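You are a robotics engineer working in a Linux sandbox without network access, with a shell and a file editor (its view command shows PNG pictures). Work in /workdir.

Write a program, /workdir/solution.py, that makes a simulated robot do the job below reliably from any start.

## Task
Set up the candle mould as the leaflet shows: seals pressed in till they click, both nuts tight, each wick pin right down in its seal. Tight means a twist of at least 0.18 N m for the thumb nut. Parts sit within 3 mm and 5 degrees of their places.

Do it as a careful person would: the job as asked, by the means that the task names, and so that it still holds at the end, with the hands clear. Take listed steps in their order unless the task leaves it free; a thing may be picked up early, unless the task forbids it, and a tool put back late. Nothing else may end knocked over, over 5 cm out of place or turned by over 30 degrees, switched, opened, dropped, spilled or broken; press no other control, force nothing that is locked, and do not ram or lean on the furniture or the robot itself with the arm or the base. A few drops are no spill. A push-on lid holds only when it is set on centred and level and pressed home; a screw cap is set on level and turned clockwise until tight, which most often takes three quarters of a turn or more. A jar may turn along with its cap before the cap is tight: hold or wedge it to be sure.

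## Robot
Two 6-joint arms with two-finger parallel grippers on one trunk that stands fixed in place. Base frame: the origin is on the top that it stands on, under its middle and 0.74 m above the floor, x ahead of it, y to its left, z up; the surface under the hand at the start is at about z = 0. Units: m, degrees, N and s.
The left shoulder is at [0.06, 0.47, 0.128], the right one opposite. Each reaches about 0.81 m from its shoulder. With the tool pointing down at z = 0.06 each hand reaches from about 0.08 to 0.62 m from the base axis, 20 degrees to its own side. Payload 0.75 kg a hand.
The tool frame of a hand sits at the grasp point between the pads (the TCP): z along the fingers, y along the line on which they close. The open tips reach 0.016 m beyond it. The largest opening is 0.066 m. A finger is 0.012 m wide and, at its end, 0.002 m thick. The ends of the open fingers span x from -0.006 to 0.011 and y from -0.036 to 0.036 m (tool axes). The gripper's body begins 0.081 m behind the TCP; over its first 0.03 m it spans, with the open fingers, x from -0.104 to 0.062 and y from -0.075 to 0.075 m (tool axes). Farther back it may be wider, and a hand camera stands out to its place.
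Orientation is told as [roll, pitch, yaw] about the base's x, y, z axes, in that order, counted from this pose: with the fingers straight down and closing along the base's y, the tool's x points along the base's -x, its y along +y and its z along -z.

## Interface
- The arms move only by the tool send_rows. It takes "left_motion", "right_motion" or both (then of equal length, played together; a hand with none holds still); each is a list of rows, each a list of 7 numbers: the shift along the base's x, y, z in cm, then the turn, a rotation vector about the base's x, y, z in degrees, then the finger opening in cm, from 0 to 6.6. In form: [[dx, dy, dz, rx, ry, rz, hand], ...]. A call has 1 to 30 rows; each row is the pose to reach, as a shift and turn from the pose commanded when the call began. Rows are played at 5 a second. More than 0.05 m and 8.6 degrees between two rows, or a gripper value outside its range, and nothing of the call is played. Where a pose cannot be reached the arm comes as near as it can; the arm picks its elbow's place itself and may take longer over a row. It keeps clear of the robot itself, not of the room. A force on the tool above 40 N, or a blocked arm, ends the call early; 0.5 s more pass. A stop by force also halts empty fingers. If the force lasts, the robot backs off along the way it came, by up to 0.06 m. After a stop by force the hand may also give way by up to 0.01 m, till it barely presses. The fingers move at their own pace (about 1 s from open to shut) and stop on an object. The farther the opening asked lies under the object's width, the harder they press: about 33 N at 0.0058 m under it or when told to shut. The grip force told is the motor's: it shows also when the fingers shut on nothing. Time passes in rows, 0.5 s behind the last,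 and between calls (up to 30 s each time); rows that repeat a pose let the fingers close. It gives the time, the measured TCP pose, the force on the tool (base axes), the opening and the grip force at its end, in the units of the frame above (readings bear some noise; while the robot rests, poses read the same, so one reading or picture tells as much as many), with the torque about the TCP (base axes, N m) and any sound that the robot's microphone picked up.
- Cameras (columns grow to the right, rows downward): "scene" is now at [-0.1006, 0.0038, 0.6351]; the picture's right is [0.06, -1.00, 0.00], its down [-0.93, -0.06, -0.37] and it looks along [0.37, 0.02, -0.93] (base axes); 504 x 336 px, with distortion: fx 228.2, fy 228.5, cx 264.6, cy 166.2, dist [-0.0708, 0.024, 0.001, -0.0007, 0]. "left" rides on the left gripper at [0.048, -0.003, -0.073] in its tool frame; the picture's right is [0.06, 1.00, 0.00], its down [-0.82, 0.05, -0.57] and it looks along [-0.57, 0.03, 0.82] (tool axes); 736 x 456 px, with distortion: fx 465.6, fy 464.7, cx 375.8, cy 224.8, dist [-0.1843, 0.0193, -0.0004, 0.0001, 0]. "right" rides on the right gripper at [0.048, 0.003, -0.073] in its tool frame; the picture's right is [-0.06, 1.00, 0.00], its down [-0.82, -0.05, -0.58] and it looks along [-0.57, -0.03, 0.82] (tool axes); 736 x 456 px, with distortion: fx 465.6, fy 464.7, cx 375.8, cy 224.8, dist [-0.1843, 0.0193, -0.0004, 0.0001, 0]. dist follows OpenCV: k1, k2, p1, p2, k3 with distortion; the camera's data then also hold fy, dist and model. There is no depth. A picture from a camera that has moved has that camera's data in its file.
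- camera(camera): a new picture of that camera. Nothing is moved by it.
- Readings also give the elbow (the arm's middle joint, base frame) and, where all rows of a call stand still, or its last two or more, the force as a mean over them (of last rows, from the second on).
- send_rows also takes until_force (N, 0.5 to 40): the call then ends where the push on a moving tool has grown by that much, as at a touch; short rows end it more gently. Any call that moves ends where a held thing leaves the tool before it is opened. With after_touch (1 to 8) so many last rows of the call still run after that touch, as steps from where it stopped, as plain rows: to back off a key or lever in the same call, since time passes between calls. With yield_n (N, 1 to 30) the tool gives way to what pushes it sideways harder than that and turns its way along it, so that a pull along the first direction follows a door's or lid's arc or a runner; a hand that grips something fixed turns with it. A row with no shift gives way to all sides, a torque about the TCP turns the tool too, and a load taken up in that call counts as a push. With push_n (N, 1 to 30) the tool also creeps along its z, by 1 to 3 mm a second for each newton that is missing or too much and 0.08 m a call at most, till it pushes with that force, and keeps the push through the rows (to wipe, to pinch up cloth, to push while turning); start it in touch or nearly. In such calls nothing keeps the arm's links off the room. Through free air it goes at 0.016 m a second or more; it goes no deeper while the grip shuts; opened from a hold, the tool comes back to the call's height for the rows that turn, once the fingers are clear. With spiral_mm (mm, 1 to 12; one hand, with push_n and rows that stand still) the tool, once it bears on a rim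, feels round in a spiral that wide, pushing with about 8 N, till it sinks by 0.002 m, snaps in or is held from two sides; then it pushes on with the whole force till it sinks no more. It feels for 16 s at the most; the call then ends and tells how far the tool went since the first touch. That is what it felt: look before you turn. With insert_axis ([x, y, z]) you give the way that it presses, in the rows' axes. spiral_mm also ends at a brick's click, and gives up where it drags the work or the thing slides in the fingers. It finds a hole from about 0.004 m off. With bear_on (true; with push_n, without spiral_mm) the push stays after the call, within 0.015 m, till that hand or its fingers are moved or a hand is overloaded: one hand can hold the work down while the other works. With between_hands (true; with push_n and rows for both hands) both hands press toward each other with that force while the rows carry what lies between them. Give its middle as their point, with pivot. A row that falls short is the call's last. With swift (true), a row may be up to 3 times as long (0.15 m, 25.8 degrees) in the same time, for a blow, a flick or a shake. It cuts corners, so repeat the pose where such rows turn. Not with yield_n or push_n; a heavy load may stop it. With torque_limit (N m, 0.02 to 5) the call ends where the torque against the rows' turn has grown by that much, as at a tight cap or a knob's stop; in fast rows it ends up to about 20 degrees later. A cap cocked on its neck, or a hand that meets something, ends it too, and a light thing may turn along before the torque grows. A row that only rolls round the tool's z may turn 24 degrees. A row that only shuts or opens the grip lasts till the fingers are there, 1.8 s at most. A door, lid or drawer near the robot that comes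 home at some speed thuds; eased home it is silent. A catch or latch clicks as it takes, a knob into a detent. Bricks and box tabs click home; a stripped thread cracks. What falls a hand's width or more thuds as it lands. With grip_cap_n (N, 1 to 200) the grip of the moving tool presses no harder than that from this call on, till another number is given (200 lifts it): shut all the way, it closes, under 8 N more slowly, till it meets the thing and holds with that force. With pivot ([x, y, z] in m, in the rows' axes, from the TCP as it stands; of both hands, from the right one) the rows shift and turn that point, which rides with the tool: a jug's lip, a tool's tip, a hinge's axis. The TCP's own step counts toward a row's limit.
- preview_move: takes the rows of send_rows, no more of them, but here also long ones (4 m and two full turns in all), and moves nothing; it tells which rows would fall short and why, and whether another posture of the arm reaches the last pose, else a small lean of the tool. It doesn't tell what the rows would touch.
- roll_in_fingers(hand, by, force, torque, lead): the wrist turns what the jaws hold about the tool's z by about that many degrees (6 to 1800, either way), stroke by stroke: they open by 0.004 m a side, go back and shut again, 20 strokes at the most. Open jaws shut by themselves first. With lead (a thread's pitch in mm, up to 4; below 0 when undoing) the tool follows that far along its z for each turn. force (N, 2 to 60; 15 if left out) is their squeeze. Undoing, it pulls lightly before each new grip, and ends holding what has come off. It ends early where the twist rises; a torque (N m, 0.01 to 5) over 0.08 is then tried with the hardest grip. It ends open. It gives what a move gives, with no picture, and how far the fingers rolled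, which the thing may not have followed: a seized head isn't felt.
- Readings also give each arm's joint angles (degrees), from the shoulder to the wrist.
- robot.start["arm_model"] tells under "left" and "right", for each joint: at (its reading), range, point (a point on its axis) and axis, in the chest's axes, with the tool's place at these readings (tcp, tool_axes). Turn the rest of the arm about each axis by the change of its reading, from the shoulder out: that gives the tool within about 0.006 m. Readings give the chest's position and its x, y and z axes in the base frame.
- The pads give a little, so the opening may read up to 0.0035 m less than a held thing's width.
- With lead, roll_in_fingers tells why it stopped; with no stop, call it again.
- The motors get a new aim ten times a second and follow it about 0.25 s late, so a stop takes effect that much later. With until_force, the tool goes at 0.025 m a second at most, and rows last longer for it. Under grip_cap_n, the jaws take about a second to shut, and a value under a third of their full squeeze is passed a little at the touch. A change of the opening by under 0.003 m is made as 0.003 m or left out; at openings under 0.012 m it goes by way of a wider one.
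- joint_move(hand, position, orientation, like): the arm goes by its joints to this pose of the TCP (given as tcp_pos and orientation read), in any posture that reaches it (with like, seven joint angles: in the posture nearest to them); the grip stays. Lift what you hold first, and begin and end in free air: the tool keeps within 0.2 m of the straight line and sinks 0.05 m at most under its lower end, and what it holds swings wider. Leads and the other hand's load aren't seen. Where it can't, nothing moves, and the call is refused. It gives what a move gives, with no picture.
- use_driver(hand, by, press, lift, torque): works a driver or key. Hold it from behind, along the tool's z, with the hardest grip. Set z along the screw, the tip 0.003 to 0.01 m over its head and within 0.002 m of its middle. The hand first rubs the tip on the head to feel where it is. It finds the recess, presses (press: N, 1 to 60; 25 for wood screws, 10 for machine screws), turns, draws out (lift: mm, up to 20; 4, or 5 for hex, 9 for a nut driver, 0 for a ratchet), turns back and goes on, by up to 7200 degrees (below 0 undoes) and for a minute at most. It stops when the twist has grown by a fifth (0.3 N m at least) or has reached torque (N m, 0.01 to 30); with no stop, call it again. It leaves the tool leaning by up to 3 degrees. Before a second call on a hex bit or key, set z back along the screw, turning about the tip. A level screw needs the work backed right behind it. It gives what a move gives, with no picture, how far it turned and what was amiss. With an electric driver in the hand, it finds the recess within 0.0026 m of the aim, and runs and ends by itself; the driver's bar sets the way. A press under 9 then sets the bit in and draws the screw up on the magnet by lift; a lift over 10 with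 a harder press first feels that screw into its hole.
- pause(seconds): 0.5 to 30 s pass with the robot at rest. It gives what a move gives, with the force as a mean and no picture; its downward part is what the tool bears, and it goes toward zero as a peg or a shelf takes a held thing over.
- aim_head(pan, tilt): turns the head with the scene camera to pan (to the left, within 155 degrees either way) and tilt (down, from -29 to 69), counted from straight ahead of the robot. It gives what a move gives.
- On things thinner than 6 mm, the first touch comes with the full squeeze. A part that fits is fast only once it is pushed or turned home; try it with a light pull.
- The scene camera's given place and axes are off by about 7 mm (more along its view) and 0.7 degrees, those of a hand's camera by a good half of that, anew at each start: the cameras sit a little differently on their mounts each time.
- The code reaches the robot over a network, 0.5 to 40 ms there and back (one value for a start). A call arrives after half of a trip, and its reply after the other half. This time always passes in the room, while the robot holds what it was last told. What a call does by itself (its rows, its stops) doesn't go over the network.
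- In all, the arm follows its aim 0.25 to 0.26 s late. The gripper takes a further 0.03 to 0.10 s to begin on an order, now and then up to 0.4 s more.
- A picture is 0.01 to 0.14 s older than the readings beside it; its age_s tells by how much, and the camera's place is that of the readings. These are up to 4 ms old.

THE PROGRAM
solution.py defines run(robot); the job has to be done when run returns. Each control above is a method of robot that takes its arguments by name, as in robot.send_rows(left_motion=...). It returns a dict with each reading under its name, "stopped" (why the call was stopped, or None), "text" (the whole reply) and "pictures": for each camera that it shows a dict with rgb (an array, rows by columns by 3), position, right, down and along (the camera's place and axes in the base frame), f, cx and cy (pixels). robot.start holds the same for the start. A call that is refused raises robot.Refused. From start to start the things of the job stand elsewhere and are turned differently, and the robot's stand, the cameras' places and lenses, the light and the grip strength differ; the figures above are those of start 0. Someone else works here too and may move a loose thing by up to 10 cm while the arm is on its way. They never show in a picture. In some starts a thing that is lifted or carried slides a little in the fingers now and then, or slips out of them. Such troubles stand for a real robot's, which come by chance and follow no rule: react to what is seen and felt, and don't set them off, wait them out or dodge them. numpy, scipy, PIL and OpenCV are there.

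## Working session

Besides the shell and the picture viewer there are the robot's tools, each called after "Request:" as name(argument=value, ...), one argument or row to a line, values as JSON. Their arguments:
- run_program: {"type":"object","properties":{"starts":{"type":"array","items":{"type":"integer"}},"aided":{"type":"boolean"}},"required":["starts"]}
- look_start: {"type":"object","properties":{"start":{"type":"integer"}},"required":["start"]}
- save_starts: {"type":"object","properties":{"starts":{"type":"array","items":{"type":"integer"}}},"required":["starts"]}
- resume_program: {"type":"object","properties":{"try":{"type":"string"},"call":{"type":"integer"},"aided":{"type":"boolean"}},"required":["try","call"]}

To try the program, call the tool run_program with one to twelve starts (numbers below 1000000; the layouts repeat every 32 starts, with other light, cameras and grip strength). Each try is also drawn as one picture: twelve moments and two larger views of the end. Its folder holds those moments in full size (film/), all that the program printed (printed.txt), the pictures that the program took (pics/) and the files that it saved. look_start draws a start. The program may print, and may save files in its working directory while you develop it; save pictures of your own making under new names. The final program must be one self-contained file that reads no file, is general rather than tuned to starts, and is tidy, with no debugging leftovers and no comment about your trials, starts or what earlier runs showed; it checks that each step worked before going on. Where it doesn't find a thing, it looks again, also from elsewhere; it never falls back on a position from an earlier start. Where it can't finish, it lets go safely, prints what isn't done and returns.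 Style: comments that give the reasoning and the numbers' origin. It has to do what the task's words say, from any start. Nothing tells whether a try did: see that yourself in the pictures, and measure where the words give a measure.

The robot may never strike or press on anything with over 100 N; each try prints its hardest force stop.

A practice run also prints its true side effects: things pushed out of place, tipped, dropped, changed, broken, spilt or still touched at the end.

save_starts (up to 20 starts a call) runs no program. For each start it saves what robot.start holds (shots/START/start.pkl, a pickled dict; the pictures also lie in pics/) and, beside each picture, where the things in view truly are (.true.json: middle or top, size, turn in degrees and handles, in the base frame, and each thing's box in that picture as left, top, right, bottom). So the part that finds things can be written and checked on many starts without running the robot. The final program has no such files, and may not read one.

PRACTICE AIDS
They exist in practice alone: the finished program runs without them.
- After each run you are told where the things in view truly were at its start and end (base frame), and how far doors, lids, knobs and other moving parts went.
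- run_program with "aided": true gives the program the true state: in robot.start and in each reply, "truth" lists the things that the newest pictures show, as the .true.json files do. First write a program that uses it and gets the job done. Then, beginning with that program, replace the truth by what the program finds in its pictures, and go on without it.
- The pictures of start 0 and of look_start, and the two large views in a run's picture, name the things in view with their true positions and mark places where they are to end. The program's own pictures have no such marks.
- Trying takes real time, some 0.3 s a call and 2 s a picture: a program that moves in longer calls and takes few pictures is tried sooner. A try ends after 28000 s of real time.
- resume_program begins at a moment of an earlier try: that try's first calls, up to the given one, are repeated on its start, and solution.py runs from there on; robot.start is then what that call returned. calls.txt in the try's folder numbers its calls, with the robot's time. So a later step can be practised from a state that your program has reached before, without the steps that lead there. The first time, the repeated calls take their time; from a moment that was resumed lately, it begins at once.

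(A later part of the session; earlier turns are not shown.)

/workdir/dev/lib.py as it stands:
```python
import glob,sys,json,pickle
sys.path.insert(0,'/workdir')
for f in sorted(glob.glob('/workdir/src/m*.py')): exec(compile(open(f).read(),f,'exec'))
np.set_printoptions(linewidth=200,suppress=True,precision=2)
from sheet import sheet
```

```bash
cd /workdir/dev && python3 an.py 030_start12 130 252 stroke | cut -c1-150
```

```text
== 137 961s plan pin cost 0.5 True left -70 [ 0.3  -0.08  0.04]
140 970s measure pin flip 0 sup 0.88 n 33 moved (-1.0 -1.6 0.8|0.0 -0.0 -0.0) err [-1.  -1.6  0.3] tilt 0.0/1
143 976s settle 1 (0.4 0.3 2.2|-0.2 -0.2 0.2)
144 977s grip pin short 1.6 F 33
149 993s grasp sup 0.87 n 64 (-0.7 0.1 0.3|0.3 0.0 0.7) err [ 0.9  0.3 -0.1] tilt 1.5/2
149 993s grasp sup 0.90 n 62 (-0.8 0.1 0.4|0.3 -0.0 0.7) err [ 0.9  0.2 -0.1] tilt 1.5/2
149 993s tip 0.9198050907403627 15 -0.003070214907917609
149 993s grasp sup 0.92 n 15 (-0.8 0.1 0.4|0.3 -0.0 0.7) err [ 0.9  0.3 -0.1] tilt 1.5/2
149 993s local sup 0.77 n 53 (0.7 0.3 0.6|-0.0 0.0 -0.2)
153 1000s settle 3 (0.2 -0.8 2.1|-0.3 -0.2 0.2)
154 1002s stage 91 (-0.2 -0.3 -0.9|0.0 0.1 -0.3) [16.6, -17.0, 0.7] 
155 1004s stage 69 (-0.8 0.4 2.9|-0.4 -0.3 -0.4) [11.7, -13.0, 1.4] 
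156 1007s stage 47 (-0.2 -0.1 -1.5|-0.1 -0.0 -0.3) [2.0, -2.0, 2.7] 
157 1009s stage 25 (-0.2 0.3 0.0|-0.2 -0.2 -0.3) [1.6, 0.0, 3.2] 
158 1012s stage 0 (0.4 -0.2 0.3|-0.3 -0.1 -0.3) [2.0, 0.6, 3.7] 
165 1026s settle 1 (-0.3 -0.5 0.6|0.2 -0.1 -0.1)
166 1030s poke (0.7 0.2 -1.5|-0.1 0.2 0.0) [2.2, 4.3, 12.4]
169 1033s mould (0.5 -0.5 -0.1|0.0 -0.1 -0.2) sup 0.70 n 442
169 1033s seated pin sup 0.74 n 35 (-0.1 -0.2 0.2|0.0 -0.0 -0.0)
== 174 1036s plan pin cost 0.3 True left -60 [ 0.3  -0.03  0.04]
177 1043s measure pin flip 0 sup 0.80 n 33 moved (-0.7 -1.4 0.4|0.0 -0.0 -0.0) err [-0.7 -1.4 -0.1] tilt 0.0/1
179 1046s settle 0 (-0.1 -0.1 -0.6|-0.5 -0.2 0.1)
180 1048s grip pin short 1.6 F 33
185 1060s grasp sup 0.83 n 58 (-0.7 -1.0 0.4|0.2 -0.1 0.4) err [ 1.  -0.4  0.4] tilt 0.2/0
185 1060s grasp sup 0.85 n 56 (-0.7 -1.0 0.4|0.2 -0.1 0.4) err [ 1.  -0.4  0.4] tilt 0.2/0
185 1060s tip 0.9986844769284245 15 -0.002669176985032014
185 1060s grasp sup 1.00 n 15 (-0.7 -1.0 0.4|0.2 -0.1 0.4) err [ 1.  -0.4  0.4] tilt 0.2/0
185 1060s local sup 0.85 n 106 (0.7 0.3 -0.0|0.0 0.0 -0.0)
189 1068s settle 3 (0.6 -1.1 1.0|-0.3 -0.4 0.3)
190 1069s stage 91 (-0.5 0.5 1.1|-0.0 -0.2 -0.6) [13.2, -12.1, 2.8] 
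191 1071s stage 69 (-0.6 0.8 2.9|-0.1 -0.5 -0.7) [12.6, -11.3, 2.1] 
192 1074s stage 47 (-0.5 0.2 -2.6|-0.1 -0.2 -0.5) [-4.0, 3.4, 0.9] 
193 1076s stage 25 (-0.1 0.1 -0.5|0.0 0.1 -0.5) [0.8, 0.3, 4.5] 
194 1080s stage 0 (0.2 0.6 -0.6|0.1 0.2 -0.5) [1.1, -0.8, 4.5] 
202 1093s settle 2 (0.0 0.5 2.0|0.2 0.1 0.2)
203 1097s poke (0.2 -0.1 -0.0|-0.1 -0.2 -0.0) [6.2, -10.7, 16.0]
207 1105s mould (-0.2 -0.1 -0.3|0.0 0.0 -0.1) sup 0.70 n 460
207 1105s seated pin sup 0.82 n 33 (-0.3 0.2 0.2|-0.0 -0.0 -0.0)
== 210 1109s plan pin cost 0.8 True left -55 [0.3  0.02 0.04]
212 1112s measure pin flip 0 sup 0.86 n 33 moved (0.1 -1.3 0.2|-0.0 0.0 0.0) err [ 0.1 -1.3 -0.3] tilt 0.0/1
217 1121s settle 3 (-0.0 -0.1 0.3|0.1 0.3 0.1)
218 1122s grip pin short 1.6 F 33
221 1129s grasp sup 0.79 n 54 (-0.5 0.1 -0.3|-0.3 0.3 -0.4) err [ 0.3  0.2 -0.1] tilt 0.5/1
221 1129s grasp sup 0.78 n 57 (2.9 -0.2 -7.7|-0.4 1.6 -0.5) err [0.5 3.  6.9] tilt 1.6/1
221 1129s tip 0.8293481191917166 15 0.005252366328311484
221 1129s grasp sup 0.83 n 15 (-0.5 0.1 -0.3|-0.3 0.3 -0.4) err [ 0.3  0.1 -0.1] tilt 0.6/1
221 1129s local sup 0.77 n 326 (-0.1 0.5 -0.7|0.0 0.0 0.1)
225 1136s settle 3 (0.0 1.1 -0.4|0.1 -0.2 0.2)
226 1137s stage 91 (-1.1 -0.7 -0.6|-0.1 0.0 -0.3) [1.7, -0.7, 4.2] 
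227 1140s stage 69 (-0.7 -0.4 0.4|-0.1 0.1 -0.5) [0.8, -0.9, 4.2] 
228 1142s stage 47 (-0.7 -0.4 -0.2|-0.1 -0.1 -0.3) [1.0, 1.7, 4.9] 
229 1144s stage 25 (-0.3 -0.0 -0.4|-0.2 -0.0 -0.4) [1.4, 0.7, 4.3] 
230 1148s stage 0 (-0.2 -0.6 0.7|-0.3 -0.1 -0.2) [1.2, 1.0, 4.7] 
237 1161s settle 2 (-0.2 0.2 1.2|-0.3 -0.2 0.1)
238 1165s poke (1.6 0.5 3.1|-0.6 -0.3 0.5) [-0.3, -1.9, 17.0]
242 1172s mould (-0.0 -0.4 -0.2|0.1 -0.0 -0.1) sup 0.70 n 468
242 1172s seated pin sup 0.54 n 35 (-0.4 0.4 5.0|-0.1 -0.1 -0.0)
242 1172s trouble the pin does not sit right
== 244 1172s plan pin cost 7.1 True right -55 [0.3  0.02 0.04]
246 1177s measure pin flip 0 sup 0.70 n 33 moved (1.0 1.1 -0.3|-0.0 0.0 -0.0) err [-0.2  2.2  0.3] tilt 0.0/3
249 1182s settle 1 (-0.5 0.1 -1.0|0.0 0.4 -0.6)
250 1183s grip pin short 1.6 F 33
251 1186s trouble the right arm was stopped
```

```bash
cd /workdir && wc -l src/*.py && cat src/m9_job.py
```

```text
   186 src/m1_math.py
   287 src/m2_shapes.py
   245 src/m3_arm.py
    80 src/m4_plan.py
   318 src/m5_see.py
   110 src/m6_eyes.py
   118 src/m7_search.py
   290 src/m8_bench.py
   540 src/m9_job.py
  2174 total
# ---------------------------------------------------------------------------
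# The job
# ---------------------------------------------------------------------------

# For each kind: the height of its underside where it can first touch the mould, the height at
# which it is let go, and the push in N that seats it. A nut comes to rest where the thread
# begins. A pin is let go 14 mm high, where the fingers still clear the bridge, and then pushed down.
WAY_IN = {"seal": (BASE_TOP, SEAT_Z["seal"], 6), "tube": (43 * MM, SEAT_Z["tube"], 8),
          "pan": (POST_TOP, SEAT_Z["pan"], 6), "bridge": (POST_TOP, SEAT_Z["bridge"], 6),
          "nut": (POST_TOP, 146.5 * MM, 2), "pin": (139 * MM, 40 * MM, 0)}
LIFT = 45 * MM
HOVER = 15 * MM
# Six turns of 1.25 mm bring a nut down on the bridge. One nut alone would lever the stack up and
# prise the seals out, so both are run down to half a millimetre above it before either is tightened.
NUT_PITCH = 1.25 * MM
NUT_SNUG = SEAT_Z["nut"] + 0.5 * MM
# Where to aim, in mm, when a part has failed to go in. x is the way that the hand's camera
# looks, along which it judges least well.
SECOND_AIMS = [(0, 0), (0, 0), (1.5, 0), (-1.5, 0), (0, 1.5), (0, -1.5), (3, 0), (-3, 0)]


class Plan:
    """pick is None for a part already in hand. If not final, place is a spot on the table at
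    which the part changes hands or grips."""

    def __init__(self, cost, pick, place, final):
        self.cost, self.pick, self.place, self.final = cost, pick, place, final


class Job(Bench):

    def __init__(self, robot):
        super().__init__(robot)
        # An extra cost for each (part, arm, lean) that has led to trouble.
        self.shunned = collections.Counter()

    # ----- planning

    def allowed(self, station):
        """The controller keeps the arm off the robot by rules of its own, so it is asked."""
        if station.allowed is None:
            self.make_way_for(station.arm)
            station.allowed = station.arm.allows(station.arm.reach(station.tool))
        return station.allowed

    def free_spots(self, part, room, goal):
        """Poses at which the part could be set down, those on its way to the goal first."""
        places = TABLE[::14, ::14][self.area[::14, ::14]]
        detour = [norm(p - part.pose[:3, 3]) + 1.5 * norm(p - goal[:3, 3]) for p in places]
        for place in places[np.argsort(detour)]:
            for yaw in [0] if part.round else range(0, 360, 30):
                if place[0] > 0.08 and room.has_space(part, upright(*place[:2], yaw * DEG)):
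                    yield upright(*place[:2], yaw * DEG)

    def plan(self, part, x, aside=False):
        """The easiest way to get the part to its seat, x along the base."""
        entry, release, _ = WAY_IN[part.kind]
        goal, room = self.base.pose @ upright(x, 0, 0, release), self.room(part)

        def usable(hands, at, rise, taking):
            found = {(arm, grip): best_station(arm, grip, part, at, room, grip.wide if taking else grip.loose, rise)
                     for arm, grip in hands}
            for (arm, grip), station in found.items():
                if station:
                    station.cost += self.shunned[part, arm, grip.lean]
            return {hand: station for hand, station in found.items() if station}

        def pairs(picks, places, final):
            return sorted((Plan(hand[1].cost + place.cost + (picks[hand].cost if picks[hand] else 0), picks[hand], place, final)
                           for hand, place in places.items() if hand in picks), key=lambda plan: plan.cost)

        def holds(hands):
            held = {(arm, arm.grip): None for arm in self.arms if arm.load is part}
            return held or usable(hands, part.pose, LIFT, True)

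        rise = entry - release + HOVER
        seats = usable(itertools.product(self.arms, grips_of(part)), goal, rise, False)
        picks = holds(seats)
        plans = [] if aside else pairs(picks, usable(picks, goal, rise, False) if part.held else seats, True)
        # A cost over 10 means gaps of a few millimetres; a change of grip is safer than that.
        if part.kind != "pin" and not (plans and plans[0].cost < 10):
            picks = holds(itertools.product(self.arms, grips_of(part, relay=True)))
            seats = dict(sorted(seats.items(), key=lambda item: item[1].cost + item[0][1].cost)[:8])
            relays = []
            for spot in self.free_spots(part, room, goal) if picks else []:
                onward = pairs(usable(seats, spot, LIFT, True), seats, True)
                for plan in pairs(picks, usable(picks, spot, LIFT, False), False)[:3] if onward else []:
                    plan.cost += onward[0].cost + 5
                    relays.append(plan)
                if len(relays) > 20:
                    break
            plans = sorted(plans + relays, key=lambda plan: plan.cost)
        for plan in plans[:20]:
            if (plan.pick is None or self.allowed(plan.pick)) and self.allowed(plan.place):
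                return plan
        raise Trouble(f"no grip gets the {part.name} to its seat")

    # ----- taking up

    def lookout(self, pick):
        """Above the part and, if the fingers lean forward, back far enough for the camera to see it."""
        arm, room = pick.arm, self.room()
        pinch, backward = apply(pick.tool, PINCH), np.cross(pick.tool[:3, 1], -UP)
        options = []
        for up, back in itertools.product((LIFT, 0.065, 0.09), (0, 0.02, 0.04, 0.06)):
            tool = shifted(pick.tool, up * UP + back * backward)
            q, ray = arm.reach(tool), apply(inverse(tool @ arm.mount), pinch)
            if q is not None:
                # The picture's upper edge is at a slope of 0.5.
                unseen = max(-ray[1] / ray[2] - 0.25, 0)
                tight = max(10 * MM - room.clearance(arm, q, Body(pick.grip.wide)), 0)
                options.append((up + back + unseen + 20 * tight, q))
        return min(options, key=lambda option: option[0])[1]

    def measure(self, part, view, play=2):
        """The pose at which a close view shows a part, or None if it isn't there. Its height is
        taken as known within `play` millimetres."""
        found = []
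        for flip in (0,) if part.round else (0, np.pi):
            seen = copy.copy(part)
            seen.pose = part.pose @ pose(about_z(flip))
            turning = 0 if part.round else 3
            for spread in (sizes(9, 9, 1.5 * play, 0, 0, turning), np.zeros(6)):
                frame = pose(p=apply(seen.pose, part.height * UP))
                fit = fit_parts(view, [seen], self.standing(part), frame, sizes(5, 5, play, 0, 0, turning), spread)
                seen.pose = fit.motion @ seen.pose
            found.append((fit.support, seen.pose))
            NOTE("measure", part.name, flip, fit.support, fit.count, seen.pose, part.pose)  # DEV
        support, at = max(found, key=lambda item: item[0])
        return at if support > BORNE_OUT else None

    def take(self, part, pick):
        arm, grip = pick.arm, pick.grip
        arm.opening = grip.wide
        self.go(arm, self.lookout(pick))
        seen, before = self.measure(part, self.look(arm)), part.pose
        if seen is None:
            self.find_again(part)
            raise Moved(f"the {part.name} was not where it had been seen")
        # A height that seems wrong is the arm's error, so it counts for this grip alone.
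        part.pose = upright(*seen[:2, 3], yaw_of(seen), before[2, 3])
        q = arm.reach(part.pose @ inverse(before) @ pick.tool)
        if q is None or norm(gap(before, seen)[3:]) > 1 or self.room(part).clearance(arm, q, Body(grip.wide)) < MM:
            raise Trouble(f"the {part.name} needs another grip")
        at = seen @ inverse(before) @ pick.part_pose
        tool = at @ grip.pose
        arm.glide(raised(tool, LIFT))
        arm.move(arm.line(raised(tool, 12 * MM), 10 * MM) + arm.line(tool, 4 * MM, raised(tool, 12 * MM)))
        arm.settle(tool, PINCH, 0.7 * MM)
        arm.set_fingers(0)
        # The pads give by up to 3.5 mm, and a seal squashes by an eighth.
        short = grip.width - arm.read("opening")
        NOTE("grip", part.name, short, arm.read("grip_force"), at, arm.tool())  # DEV
        if not -2 * MM < short < 4 * MM + grip.width / 6 * (part.kind == "seal"):
            arm.set_fingers(grip.wide)
            self.withdraw(arm)
            last = part.middle()
            self.find_again(part)
            raise (Moved if norm(part.middle() - last) > 5 * MM else Trouble)(f"the fingers did not close on the {part.name}")
        arm.load, arm.grip, arm.grasp, part.held = part, copy.copy(grip), inverse(at) @ arm.tool(), True
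        arm.glide(raised(tool, LIFT), 6 * MM)

    # ----- setting down

    def fit_grasp(self, arm, view):
        """How the part sits in the fingers: much as it was taken, unless it has clearly slid along
        the pads or swung about them."""
        part, tool = arm.load, arm.tool()
        if part.kind == "seal":
            part.squash = min(1, (arm.read("opening") + 0.5 * MM) / (2 * part.r - 5.4 * MM))
        swing = 0.7 if part.kind in ("seal", "tube") else 2
        found = []
        for bonus, sigma, spread in ((0.1, sizes(1.5, 1, 1.5, 1, swing, 1), sizes(3, 1.5, 3, 0, 0, 0)),
                                     (0.0, sizes(6, 1, 6, 1, 8, 1), sizes(12, 1.5, 12, 0, 16, 0))):
            part.pose = tool @ inverse(arm.grasp)
            for _ in range(1 + (not bonus)):
                fit = fit_parts(view, [part], [], tool @ pose(p=PINCH), sigma, spread)
                part.pose, spread = fit.motion @ part.pose, spread / 6
            found.append((fit.support + bonus, part.pose))
            NOTE("grasp", part.name, fit.support, fit.count, untwist(inverse(tool @ pose(p=PINCH)) @ part.pose @ arm.grasp @ pose(p=PINCH)), part.pose)  # DEV
        support, part.pose = max(found, key=lambda item: item[0])
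        if support < BORNE_OUT:
            part.pose = tool @ inverse(arm.grasp)
        if part.kind == "pin":
            # The camera looks along the shaft, so only the tip tells how far the pin has swung.
            frame = pose(tool[:3, :3], apply(part.pose, 123 * MM * UP))
            fit = Fit(view, edges_in(view, [part], [])[0][2:], frame, sizes(0, 0, 0, 0, 5, 0) + 1e-6, sizes(0, 0, 0, 0, 7, 0))
            NOTE("tip", fit.support, fit.count, fit.x[4] / DEG)  # DEV
            if fit.support > BORNE_OUT:
                part.pose = fit.motion @ part.pose
                part.pose = fit_parts(view, [part], [], frame, sizes(1, 1, 1, 1, 1, 1), np.zeros(6), (2, 2)).motion @ part.pose
            NOTE("grasp", part.name, fit.support, fit.count, untwist(inverse(tool @ pose(p=PINCH)) @ part.pose @ arm.grasp @ pose(p=PINCH)), part.pose)  # DEV
        arm.grasp = arm.grip.pose = inverse(part.pose) @ tool

    def hover(self, place):
        """Carries the part to above its place and looks at it there. A pin is held beside the
        bridge, on the side away from the camera, so that its tip shows against the pan."""
        arm, across = place.arm, self.base.pose[:3, 1]
        tool = raised(place.part_pose @ arm.grasp, place.rise)
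        if arm.load.kind == "pin":
            tool = shifted(tool, 14 * MM * across * np.sign(across @ (place.part_pose - tool @ arm.mount)[:3, 3]))
        q = joints_for(arm.shoulder, tool)
        if q is None:
            raise Trouble(f"out of the {arm.hand} arm's reach")
        self.go(arm, q)
        view = self.look(arm)
        self.fit_grasp(arm, view)
        return view

    def has_swung(self, arm):
        before = arm.grasp
        self.fit_grasp(arm, self.look(arm))
        return abs(untwist(inverse(before) @ arm.grasp)[4]) > 1.5 * DEG

    def lower(self, arm, at, entry, push):
        """Lowers the held part to the pose `at`. It is lined up 4 mm above `entry`, the height over
        that pose at which it can first touch, and goes on in stages so that it never bears hard
        on something that blocks it. Returns whether it got down."""
        part, tool = arm.load, at @ arm.grasp
        if arm.reach(tool) is None or self.room(part).clearance(arm, arm.reach(tool), Body(arm.grip.width)) < -MM:
            raise Trouble(f"the {part.name} sits too badly in the fingers")
        above = raised(tool, entry + 4 * MM)
        arm.glide(above, 5 * MM)
        arm.settle(above, inverse(arm.grasp)[:3, 3], 0.4 * MM, 0.04 if part.round else 0.09)
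        for stage, height in enumerate(np.arange(entry - (8 if part.round else 6) * MM, 4 * MM, -22 * MM)):
            done = arm.follow(arm.line(raised(tool, height), 3 * MM))
            NOTE("stage", part.name, height, gap(raised(tool, height), arm.tool()), arm.read("force"))  # DEV
            if not done or arm.tool()[2, 3] > tool[2, 3] + height + 4 * MM:
                return False
            # Caught on one post, a long part doesn't stop the arm: it swings in the fingers, and jams lower down.
            if stage == 0 and not part.round and self.has_swung(arm):
                return False
        done = arm.press(tool, -push * UP)
        NOTE("stage", part.name, 0, gap(tool, arm.tool()), arm.read("force"))  # DEV
        return done and arm.tool()[2, 3] < tool[2, 3] + 3.5 * MM

    def withdraw(self, arm):
        path = self.room().way_up(arm, arm.q(), Body(OPEN))[1:]
        if path:
            arm.move(arm.line(arm.tool(path[0]), 4 * MM) + path[1:])

    def let_go(self, arm, at):
        """The push is taken off first, or the hand would drop as the fingers open."""
        part = arm.load
        arm.follow([arm.q()], hold=0)
        arm.set_fingers(arm.grip.loose)
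        arm.load, part.held, part.pose, part.squash = None, False, at, 1.0

    def put_down(self, place):
        self.hover(place)
        self.lower(place.arm, place.part_pose, 4 * MM, 4)
        self.let_go(place.arm, place.part_pose)
        self.withdraw(place.arm)

    def mould_is_gone(self):
        support, weight, at = appraise(self.base, self.base.pose, [self.overview()], self.standing())
        NOTE("gone", support, weight, gap(self.base.pose, at))  # DEV
        return weight > 0.05 and (support < 0.3 or norm(gap(self.base.pose, at)[:2]) > 6 * MM)

    def put_in(self, place, misses):
        """Brings the held part into the mould. Returns the pose at which it sits there as the arm
        reckons, or None if it didn't go in and is back above."""
        arm, part = place.arm, place.arm.load
        entry, release, push = WAY_IN[part.kind]
        view = self.hover(place)
        if part.kind == "nut" and (np.hypot(*apply(inverse(arm.grasp), 8 * MM * UP)[:2]) > 1.5 * MM or tilt_of(arm.grasp) < 176 * DEG):
            raise Askew("the nut is not on the axis of the hand's roll")
        frame = raised(place.part_pose, entry - release)
        fit = fit_parts(view, self.mould(), self.standing() + [part], frame, sizes(1.5, 1.5, 0.7, 0.05, 0.05, 0.4),
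                        sizes(4, 4, 0, 0, 0, 1))
        NOTE("local", part.name, fit.support, fit.count, gap(frame, fit.motion @ frame))  # DEV
        seen = fit.support > BORNE_OUT and fit.count > 30
        if not seen and self.mould_is_gone():
            self.find_mould()
            raise Moved("the mould has been moved")
        at = (fit.motion if seen else np.eye(4)) @ place.part_pose
        at = at @ pose(p=MM * np.r_[SECOND_AIMS[misses % len(SECOND_AIMS)], 0])
        heard = len(self.link.sounds)
        down = self.lower(arm, at, entry - release, push)
        if part.kind == "seal":
            for harder in (16, 24) if down else ():
                if "snap" not in self.link.sounds[heard:]:
                    arm.press(at @ arm.grasp, -harder * UP)
                    NOTE("stage", part.name, -harder * MM, gap(at @ arm.grasp, arm.tool()), arm.read("force"))  # DEV
            down = "snap" in self.link.sounds[heard:]
        if down and (part.kind != "nut" or self.start_thread(arm)):
            return at
        arm.glide(raised(at @ arm.grasp, place.rise), 6 * MM)
        return None

    # ----- nuts and pins

    def start_thread(self, arm):
        """Turns a nut that rests on its post by a third of a turn and tries it with a light pull."""
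        angle = min(120 * DEG, 165 * DEG - arm.aim[5])
        begun = arm.aim[5]
        free = arm.roll(angle, torque_limit=0.2)
        tool = arm.tool()
        arm.press(tool, 6 * UP)
        NOTE("pull", gap(tool, arm.tool())[:3], arm.read("force"))  # DEV
        holds = free and arm.tool()[2, 3] < tool[2, 3] + 2 * MM
        if arm.aim is None:
            arm.take_charge()
        if holds:
            arm.load.turned = angle
        else:
            arm.roll(begun - arm.aim[5])
        return holds

    def nut_height(self, nut):
        return WAY_IN["nut"][1] - NUT_PITCH * nut.turned / (2 * np.pi)

    def grip_nut(self, arm, nut, axis, roll):
        """Takes a new hold of a nut on its post, with the last joint turned back to `roll`. The
        fingertips stay 3.5 mm above the nut's underside, and so above the bridge."""
        nut.pose[2, 3] = self.nut_height(nut)
        q = joints_for(arm.shoulder, pose(FINGERS_DOWN, (*axis, max(nut.pose[2, 3], SEAT_Z["nut"]) + 19.5 * MM)))
        arm.set_fingers(38 * MM)
        arm.settle(arm.tool(np.r_[q[:5], arm.q()[5]]), (0, 0, 10 * MM), 0.8 * MM + 0.3 * (nut.pose[2, 3] - SEAT_Z["nut"]))
        arm.roll(roll - arm.q_read()[5])
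        arm.settle(arm.tool(np.r_[q[:5], arm.q()[5]]), (0, 0, 10 * MM), 0.6 * MM)
        arm.set_fingers(0)
        if abs(arm.read("opening") - 26.5 * MM) > 3 * MM:
            arm.set_fingers(38 * MM)
            raise Trouble("the fingers did not close on the nut")

    def turn_nut(self, arm, nut, angle, **options):
        begun = arm.q()[5]
        free = arm.roll(angle, **options)
        nut.turned += arm.q()[5] - begun
        NOTE("stroke", free, self.nut_height(nut), nut.turned, arm.read("torque"), arm.read("opening"))  # DEV
        return free

    def nut_axis(self, arm, nut):
        """Where the nut's post stands as this arm reckons."""
        nut.pose[2, 3] = self.nut_height(nut)
        seen = self.measure(nut, self.look(arm), 0.4)
        if seen is None:
            raise Trouble("the nut is not to be seen on its post")
        return seen[:2, 3]

    def run_down(self, arm, nut):
        """With the open fingers round the nut: strokes of 320 degrees till it is nearly down."""
        axis = self.nut_axis(arm, nut)
        for _ in range(12):
            rest = (self.nut_height(nut) - NUT_SNUG) / NUT_PITCH * 2 * np.pi
            if rest < 60 * DEG:
                break
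            self.grip_nut(arm, nut, axis, -160 * DEG)
            self.turn_nut(arm, nut, min(rest, 320 * DEG), torque_limit=0.2)
        arm.set_fingers(38 * MM)
        nut.pose[2, 3] = self.nut_height(nut)

    def straddle(self, arm, nut):
        """Brings a hand's open fingers round a nut, its bulky side turned from the other post.
        Returns the nut's axis and the range of roll that keeps that side away."""
        outward = nut.pose[:2, 3] - self.base.pose[:2, 3]
        tool = pose(leaning(np.arctan2(outward[1], outward[0]), 0), nut.pose[:3, 3] + 45 * MM * UP)
        q = joints_for(arm.shoulder, tool)
        rolls = np.clip(q[5] + np.array([-100, 100]) * DEG, -160 * DEG, 160 * DEG)
        arm.opening = 44 * MM
        self.drive(arm, np.r_[q[:5], np.clip(q[5], *rolls)])
        axis = self.nut_axis(arm, nut)
        arm.glide(pose(arm.tool()[:3, :3], (*axis, SEAT_Z["nut"] + 23 * MM)), 5 * MM)
        self.grip_nut(arm, nut, axis, rolls[0])
        return axis, rolls

    def tighten_nuts(self, levels=(0.12, 0.18, 0.24, 0.3)):
        """Each hand takes a nut, and they turn by turns, each up to the same twist, so that the
        stack stays level."""
        nuts = dict(zip(self.arms, sorted((p for p in self.kit if p.kind == "nut"), key=lambda p: -p.pose[1, 3])))
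        holds = {arm: self.straddle(arm, nut) for arm, nut in nuts.items()}
        for level in levels:
            slack = list(self.arms)
            while slack:
                for arm in list(slack):
                    axis, rolls = holds[arm]
                    if arm.q()[5] > rolls[1]:
                        arm.roll(arm.q_read()[5] - arm.aim[5])
                        self.grip_nut(arm, nuts[arm], axis, rolls[0])
                    self.turn_nut(arm, nuts[arm], (6 if level < 0.15 else 2) * DEG)
                    if arm.read("torque")[2] > level:
                        slack.remove(arm)
                    if self.nut_height(nuts[arm]) < SEAT_Z["nut"] - 2 * MM:
                        raise Trouble("a nut does not get tight")
            NOTE("level", level)  # DEV

    def leave_nuts(self):
        for arm in self.arms:
            # The twist is taken off the wrist before the fingers open.
            arm.roll(arm.q_read()[5] - arm.aim[5])
            arm.set_fingers(38 * MM)
        for arm in self.arms:
            self.withdraw(arm)

    def poke(self, part, force):
        """Pushes a part that stands high in the mould down with the shut fingertips."""
        room = self.room(part)
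        options = [best_station(arm, poke, part, part.pose, room, 0, 25 * MM) for arm in self.arms for poke in pokes_of(part)]
        options = sorted(filter(None, options), key=lambda s: s.cost + s.grip.cost + norm(s.arm.tool()[:3, 3] - s.tool[:3, 3]) * 4)
        station = next((s for s in options[:6] if self.allowed(s)), None)
        if station is None:
            raise Trouble(f"no finger gets at the {part.name}")
        arm, above = station.arm, raised(station.tool, 20 * MM)
        arm.opening = 0
        self.go(arm, arm.reach(above))
        arm.settle(raised(station.tool, 16 * MM), (0, 0, 16 * MM), 0.7 * MM)
        arm.press(station.tool, -force * UP, 1.5 * MM)
        NOTE("poke", gap(station.tool, arm.tool()), arm.read("force"))  # DEV
        arm.glide(above)

    # ----- checking

    def excess_height(self, part):
        """How much higher than its pose in the mould the part is seen, or None if it isn't seen
        there from either of two places."""
        view = None
        for _ in range(2):
            view, displaced = self.view_mould(part, view)
            if displaced is None:
                self.find_mould()
                continue
            seen = copy.copy(part)
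            seen.pose = displaced @ part.pose
            fit = fit_parts(view, [seen], self.standing(part), pose(p=seen.middle()), sizes(0.8, 0.8, 6, 0.3, 0.3, 0.3),
                            sizes(1.5, 1.5, 12, 0, 0, 0))
            NOTE("seated", part.name, fit.support, fit.count, fit.x)  # DEV
            if fit.support > BORNE_OUT:
                return fit.x[2]
        return None

    def finish(self, arm, part, at, x):
        """Lets go of a part that has gone in, drives it home, and checks that it sits right."""
        self.let_go(arm, self.base.pose @ upright(x, 0, 0, SEAT_Z[part.kind]))
        part.placed = True
        if part.kind == "nut":
            self.run_down(arm, part)
            return self.withdraw(arm)
        if part.kind == "pin":
            part.pose = raised(part.pose, 8 * MM)
        self.withdraw(arm)
        part.pose[2, 3] = SEAT_Z[part.kind]
        if part.kind == "pin":
            self.poke(part, 4)
        excess = self.excess_height(part)
        if excess is not None and abs(excess) < 2.5 * MM:
            return
        part.placed = False
        if excess is None:
            self.find_again(part)
        else:
            part.pose = raised(part.pose, excess)
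        raise Trouble(f"the {part.name} does not sit right")

    def recover(self):
        """After a stop: forgets a part that has left the fingers, and gets the hands into free air."""
        for arm in self.arms:
            if arm.load:
                self.link.call("pause", seconds=1.5)
                if arm.read("opening") < arm.grip.width * 0.6:
                    part, arm.load = arm.load, None
                    part.held, part.squash = False, 1.0
                    part.pose = arm.tool() @ inverse(arm.grasp)
                    self.find_again(part)

    def install(self, part, x):
        misses, aside = 0, False
        for _ in range(10):
            plan = None
            try:
                if part.pose is None:
                    self.find_again(part)
                plan = self.plan(part, x, aside and part.held)
                NOTE("plan", part.name, plan.cost, plan.final, plan.place.arm.hand, plan.place.grip.lean, plan.place.part_pose)  # DEV
                aside = False
                if plan.pick:
                    self.take(part, plan.pick)
                if not plan.final:
                    self.put_down(plan.place)
                    continue
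                at = self.put_in(plan.place, misses)
                if at is not None:
                    return self.finish(plan.place.arm, part, at, x)
                misses += 1
                aside = misses % 4 == 0 and part.kind != "pin"
                if misses % 2 == 0 and self.view_mould()[1] is None:
                    self.find_mould()
            except Lost:
                raise
            except Trouble as trouble:
                print(f"{part.name}: {trouble}")
                NOTE("trouble", str(trouble))  # DEV
                if plan and not isinstance(trouble, (Moved, Askew)):
                    self.shunned[part, plan.place.arm, plan.place.grip.lean] += 3
                aside = isinstance(trouble, Askew)
                self.recover()
        raise Trouble(f"the {part.name} could not be put in")

    def easiest(self, jobs):
        costs = []
        for job in jobs if len(jobs) > 1 else []:
            try:
                costs.append(self.plan(*job).cost)
            except Trouble:
                costs.append(np.inf)
            if costs[-1] < 3:
                break
        return jobs[int(np.argmin(costs or [0]))]

    def step(self, kind):
        """One step of the leaflet. Within it, whatever is easiest goes first, which also makes
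        room for the rest."""
        while True:
            loose = [p for p in self.kit if p.kind == kind and not p.placed]
            if not loose:
                return
            filled = [apply(inverse(self.base.pose), p.middle())[0] for p in self.kit if p.kind == kind and p.placed]
            empty = [x for x in {"nut": (-POST_X, POST_X), "pin": SOCKET_X[::-1]}.get(kind, (0,))
                     if all(abs(x - other) > 0.02 for other in filled)]
            # The hand comes from the small end with the pins, so the far ones go in first.
            jobs = [(p, x) for p in loose for x in ([SOCKET_X[p.size]] if p.r else empty[:1 if kind == "pin" else 2])]
            self.install(*self.easiest(jobs))

    def clear_hands(self):
        for arm in self.arms:
            self.park(arm)


def run(robot):
    job = Job(robot)
    try:
        job.survey()
        for kind in ("seal", "tube", "pan", "bridge", "nut", "pin"):
            job.step(kind)
            if kind == "nut":
                job.tighten_nuts()
        print("The mould is set up.")
    except Trouble as trouble:
        print(f"Stopped: {trouble}. Not done: {', '.join(p.name for p in job.kit if not p.placed)}.")
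    job.clear_hands()
```

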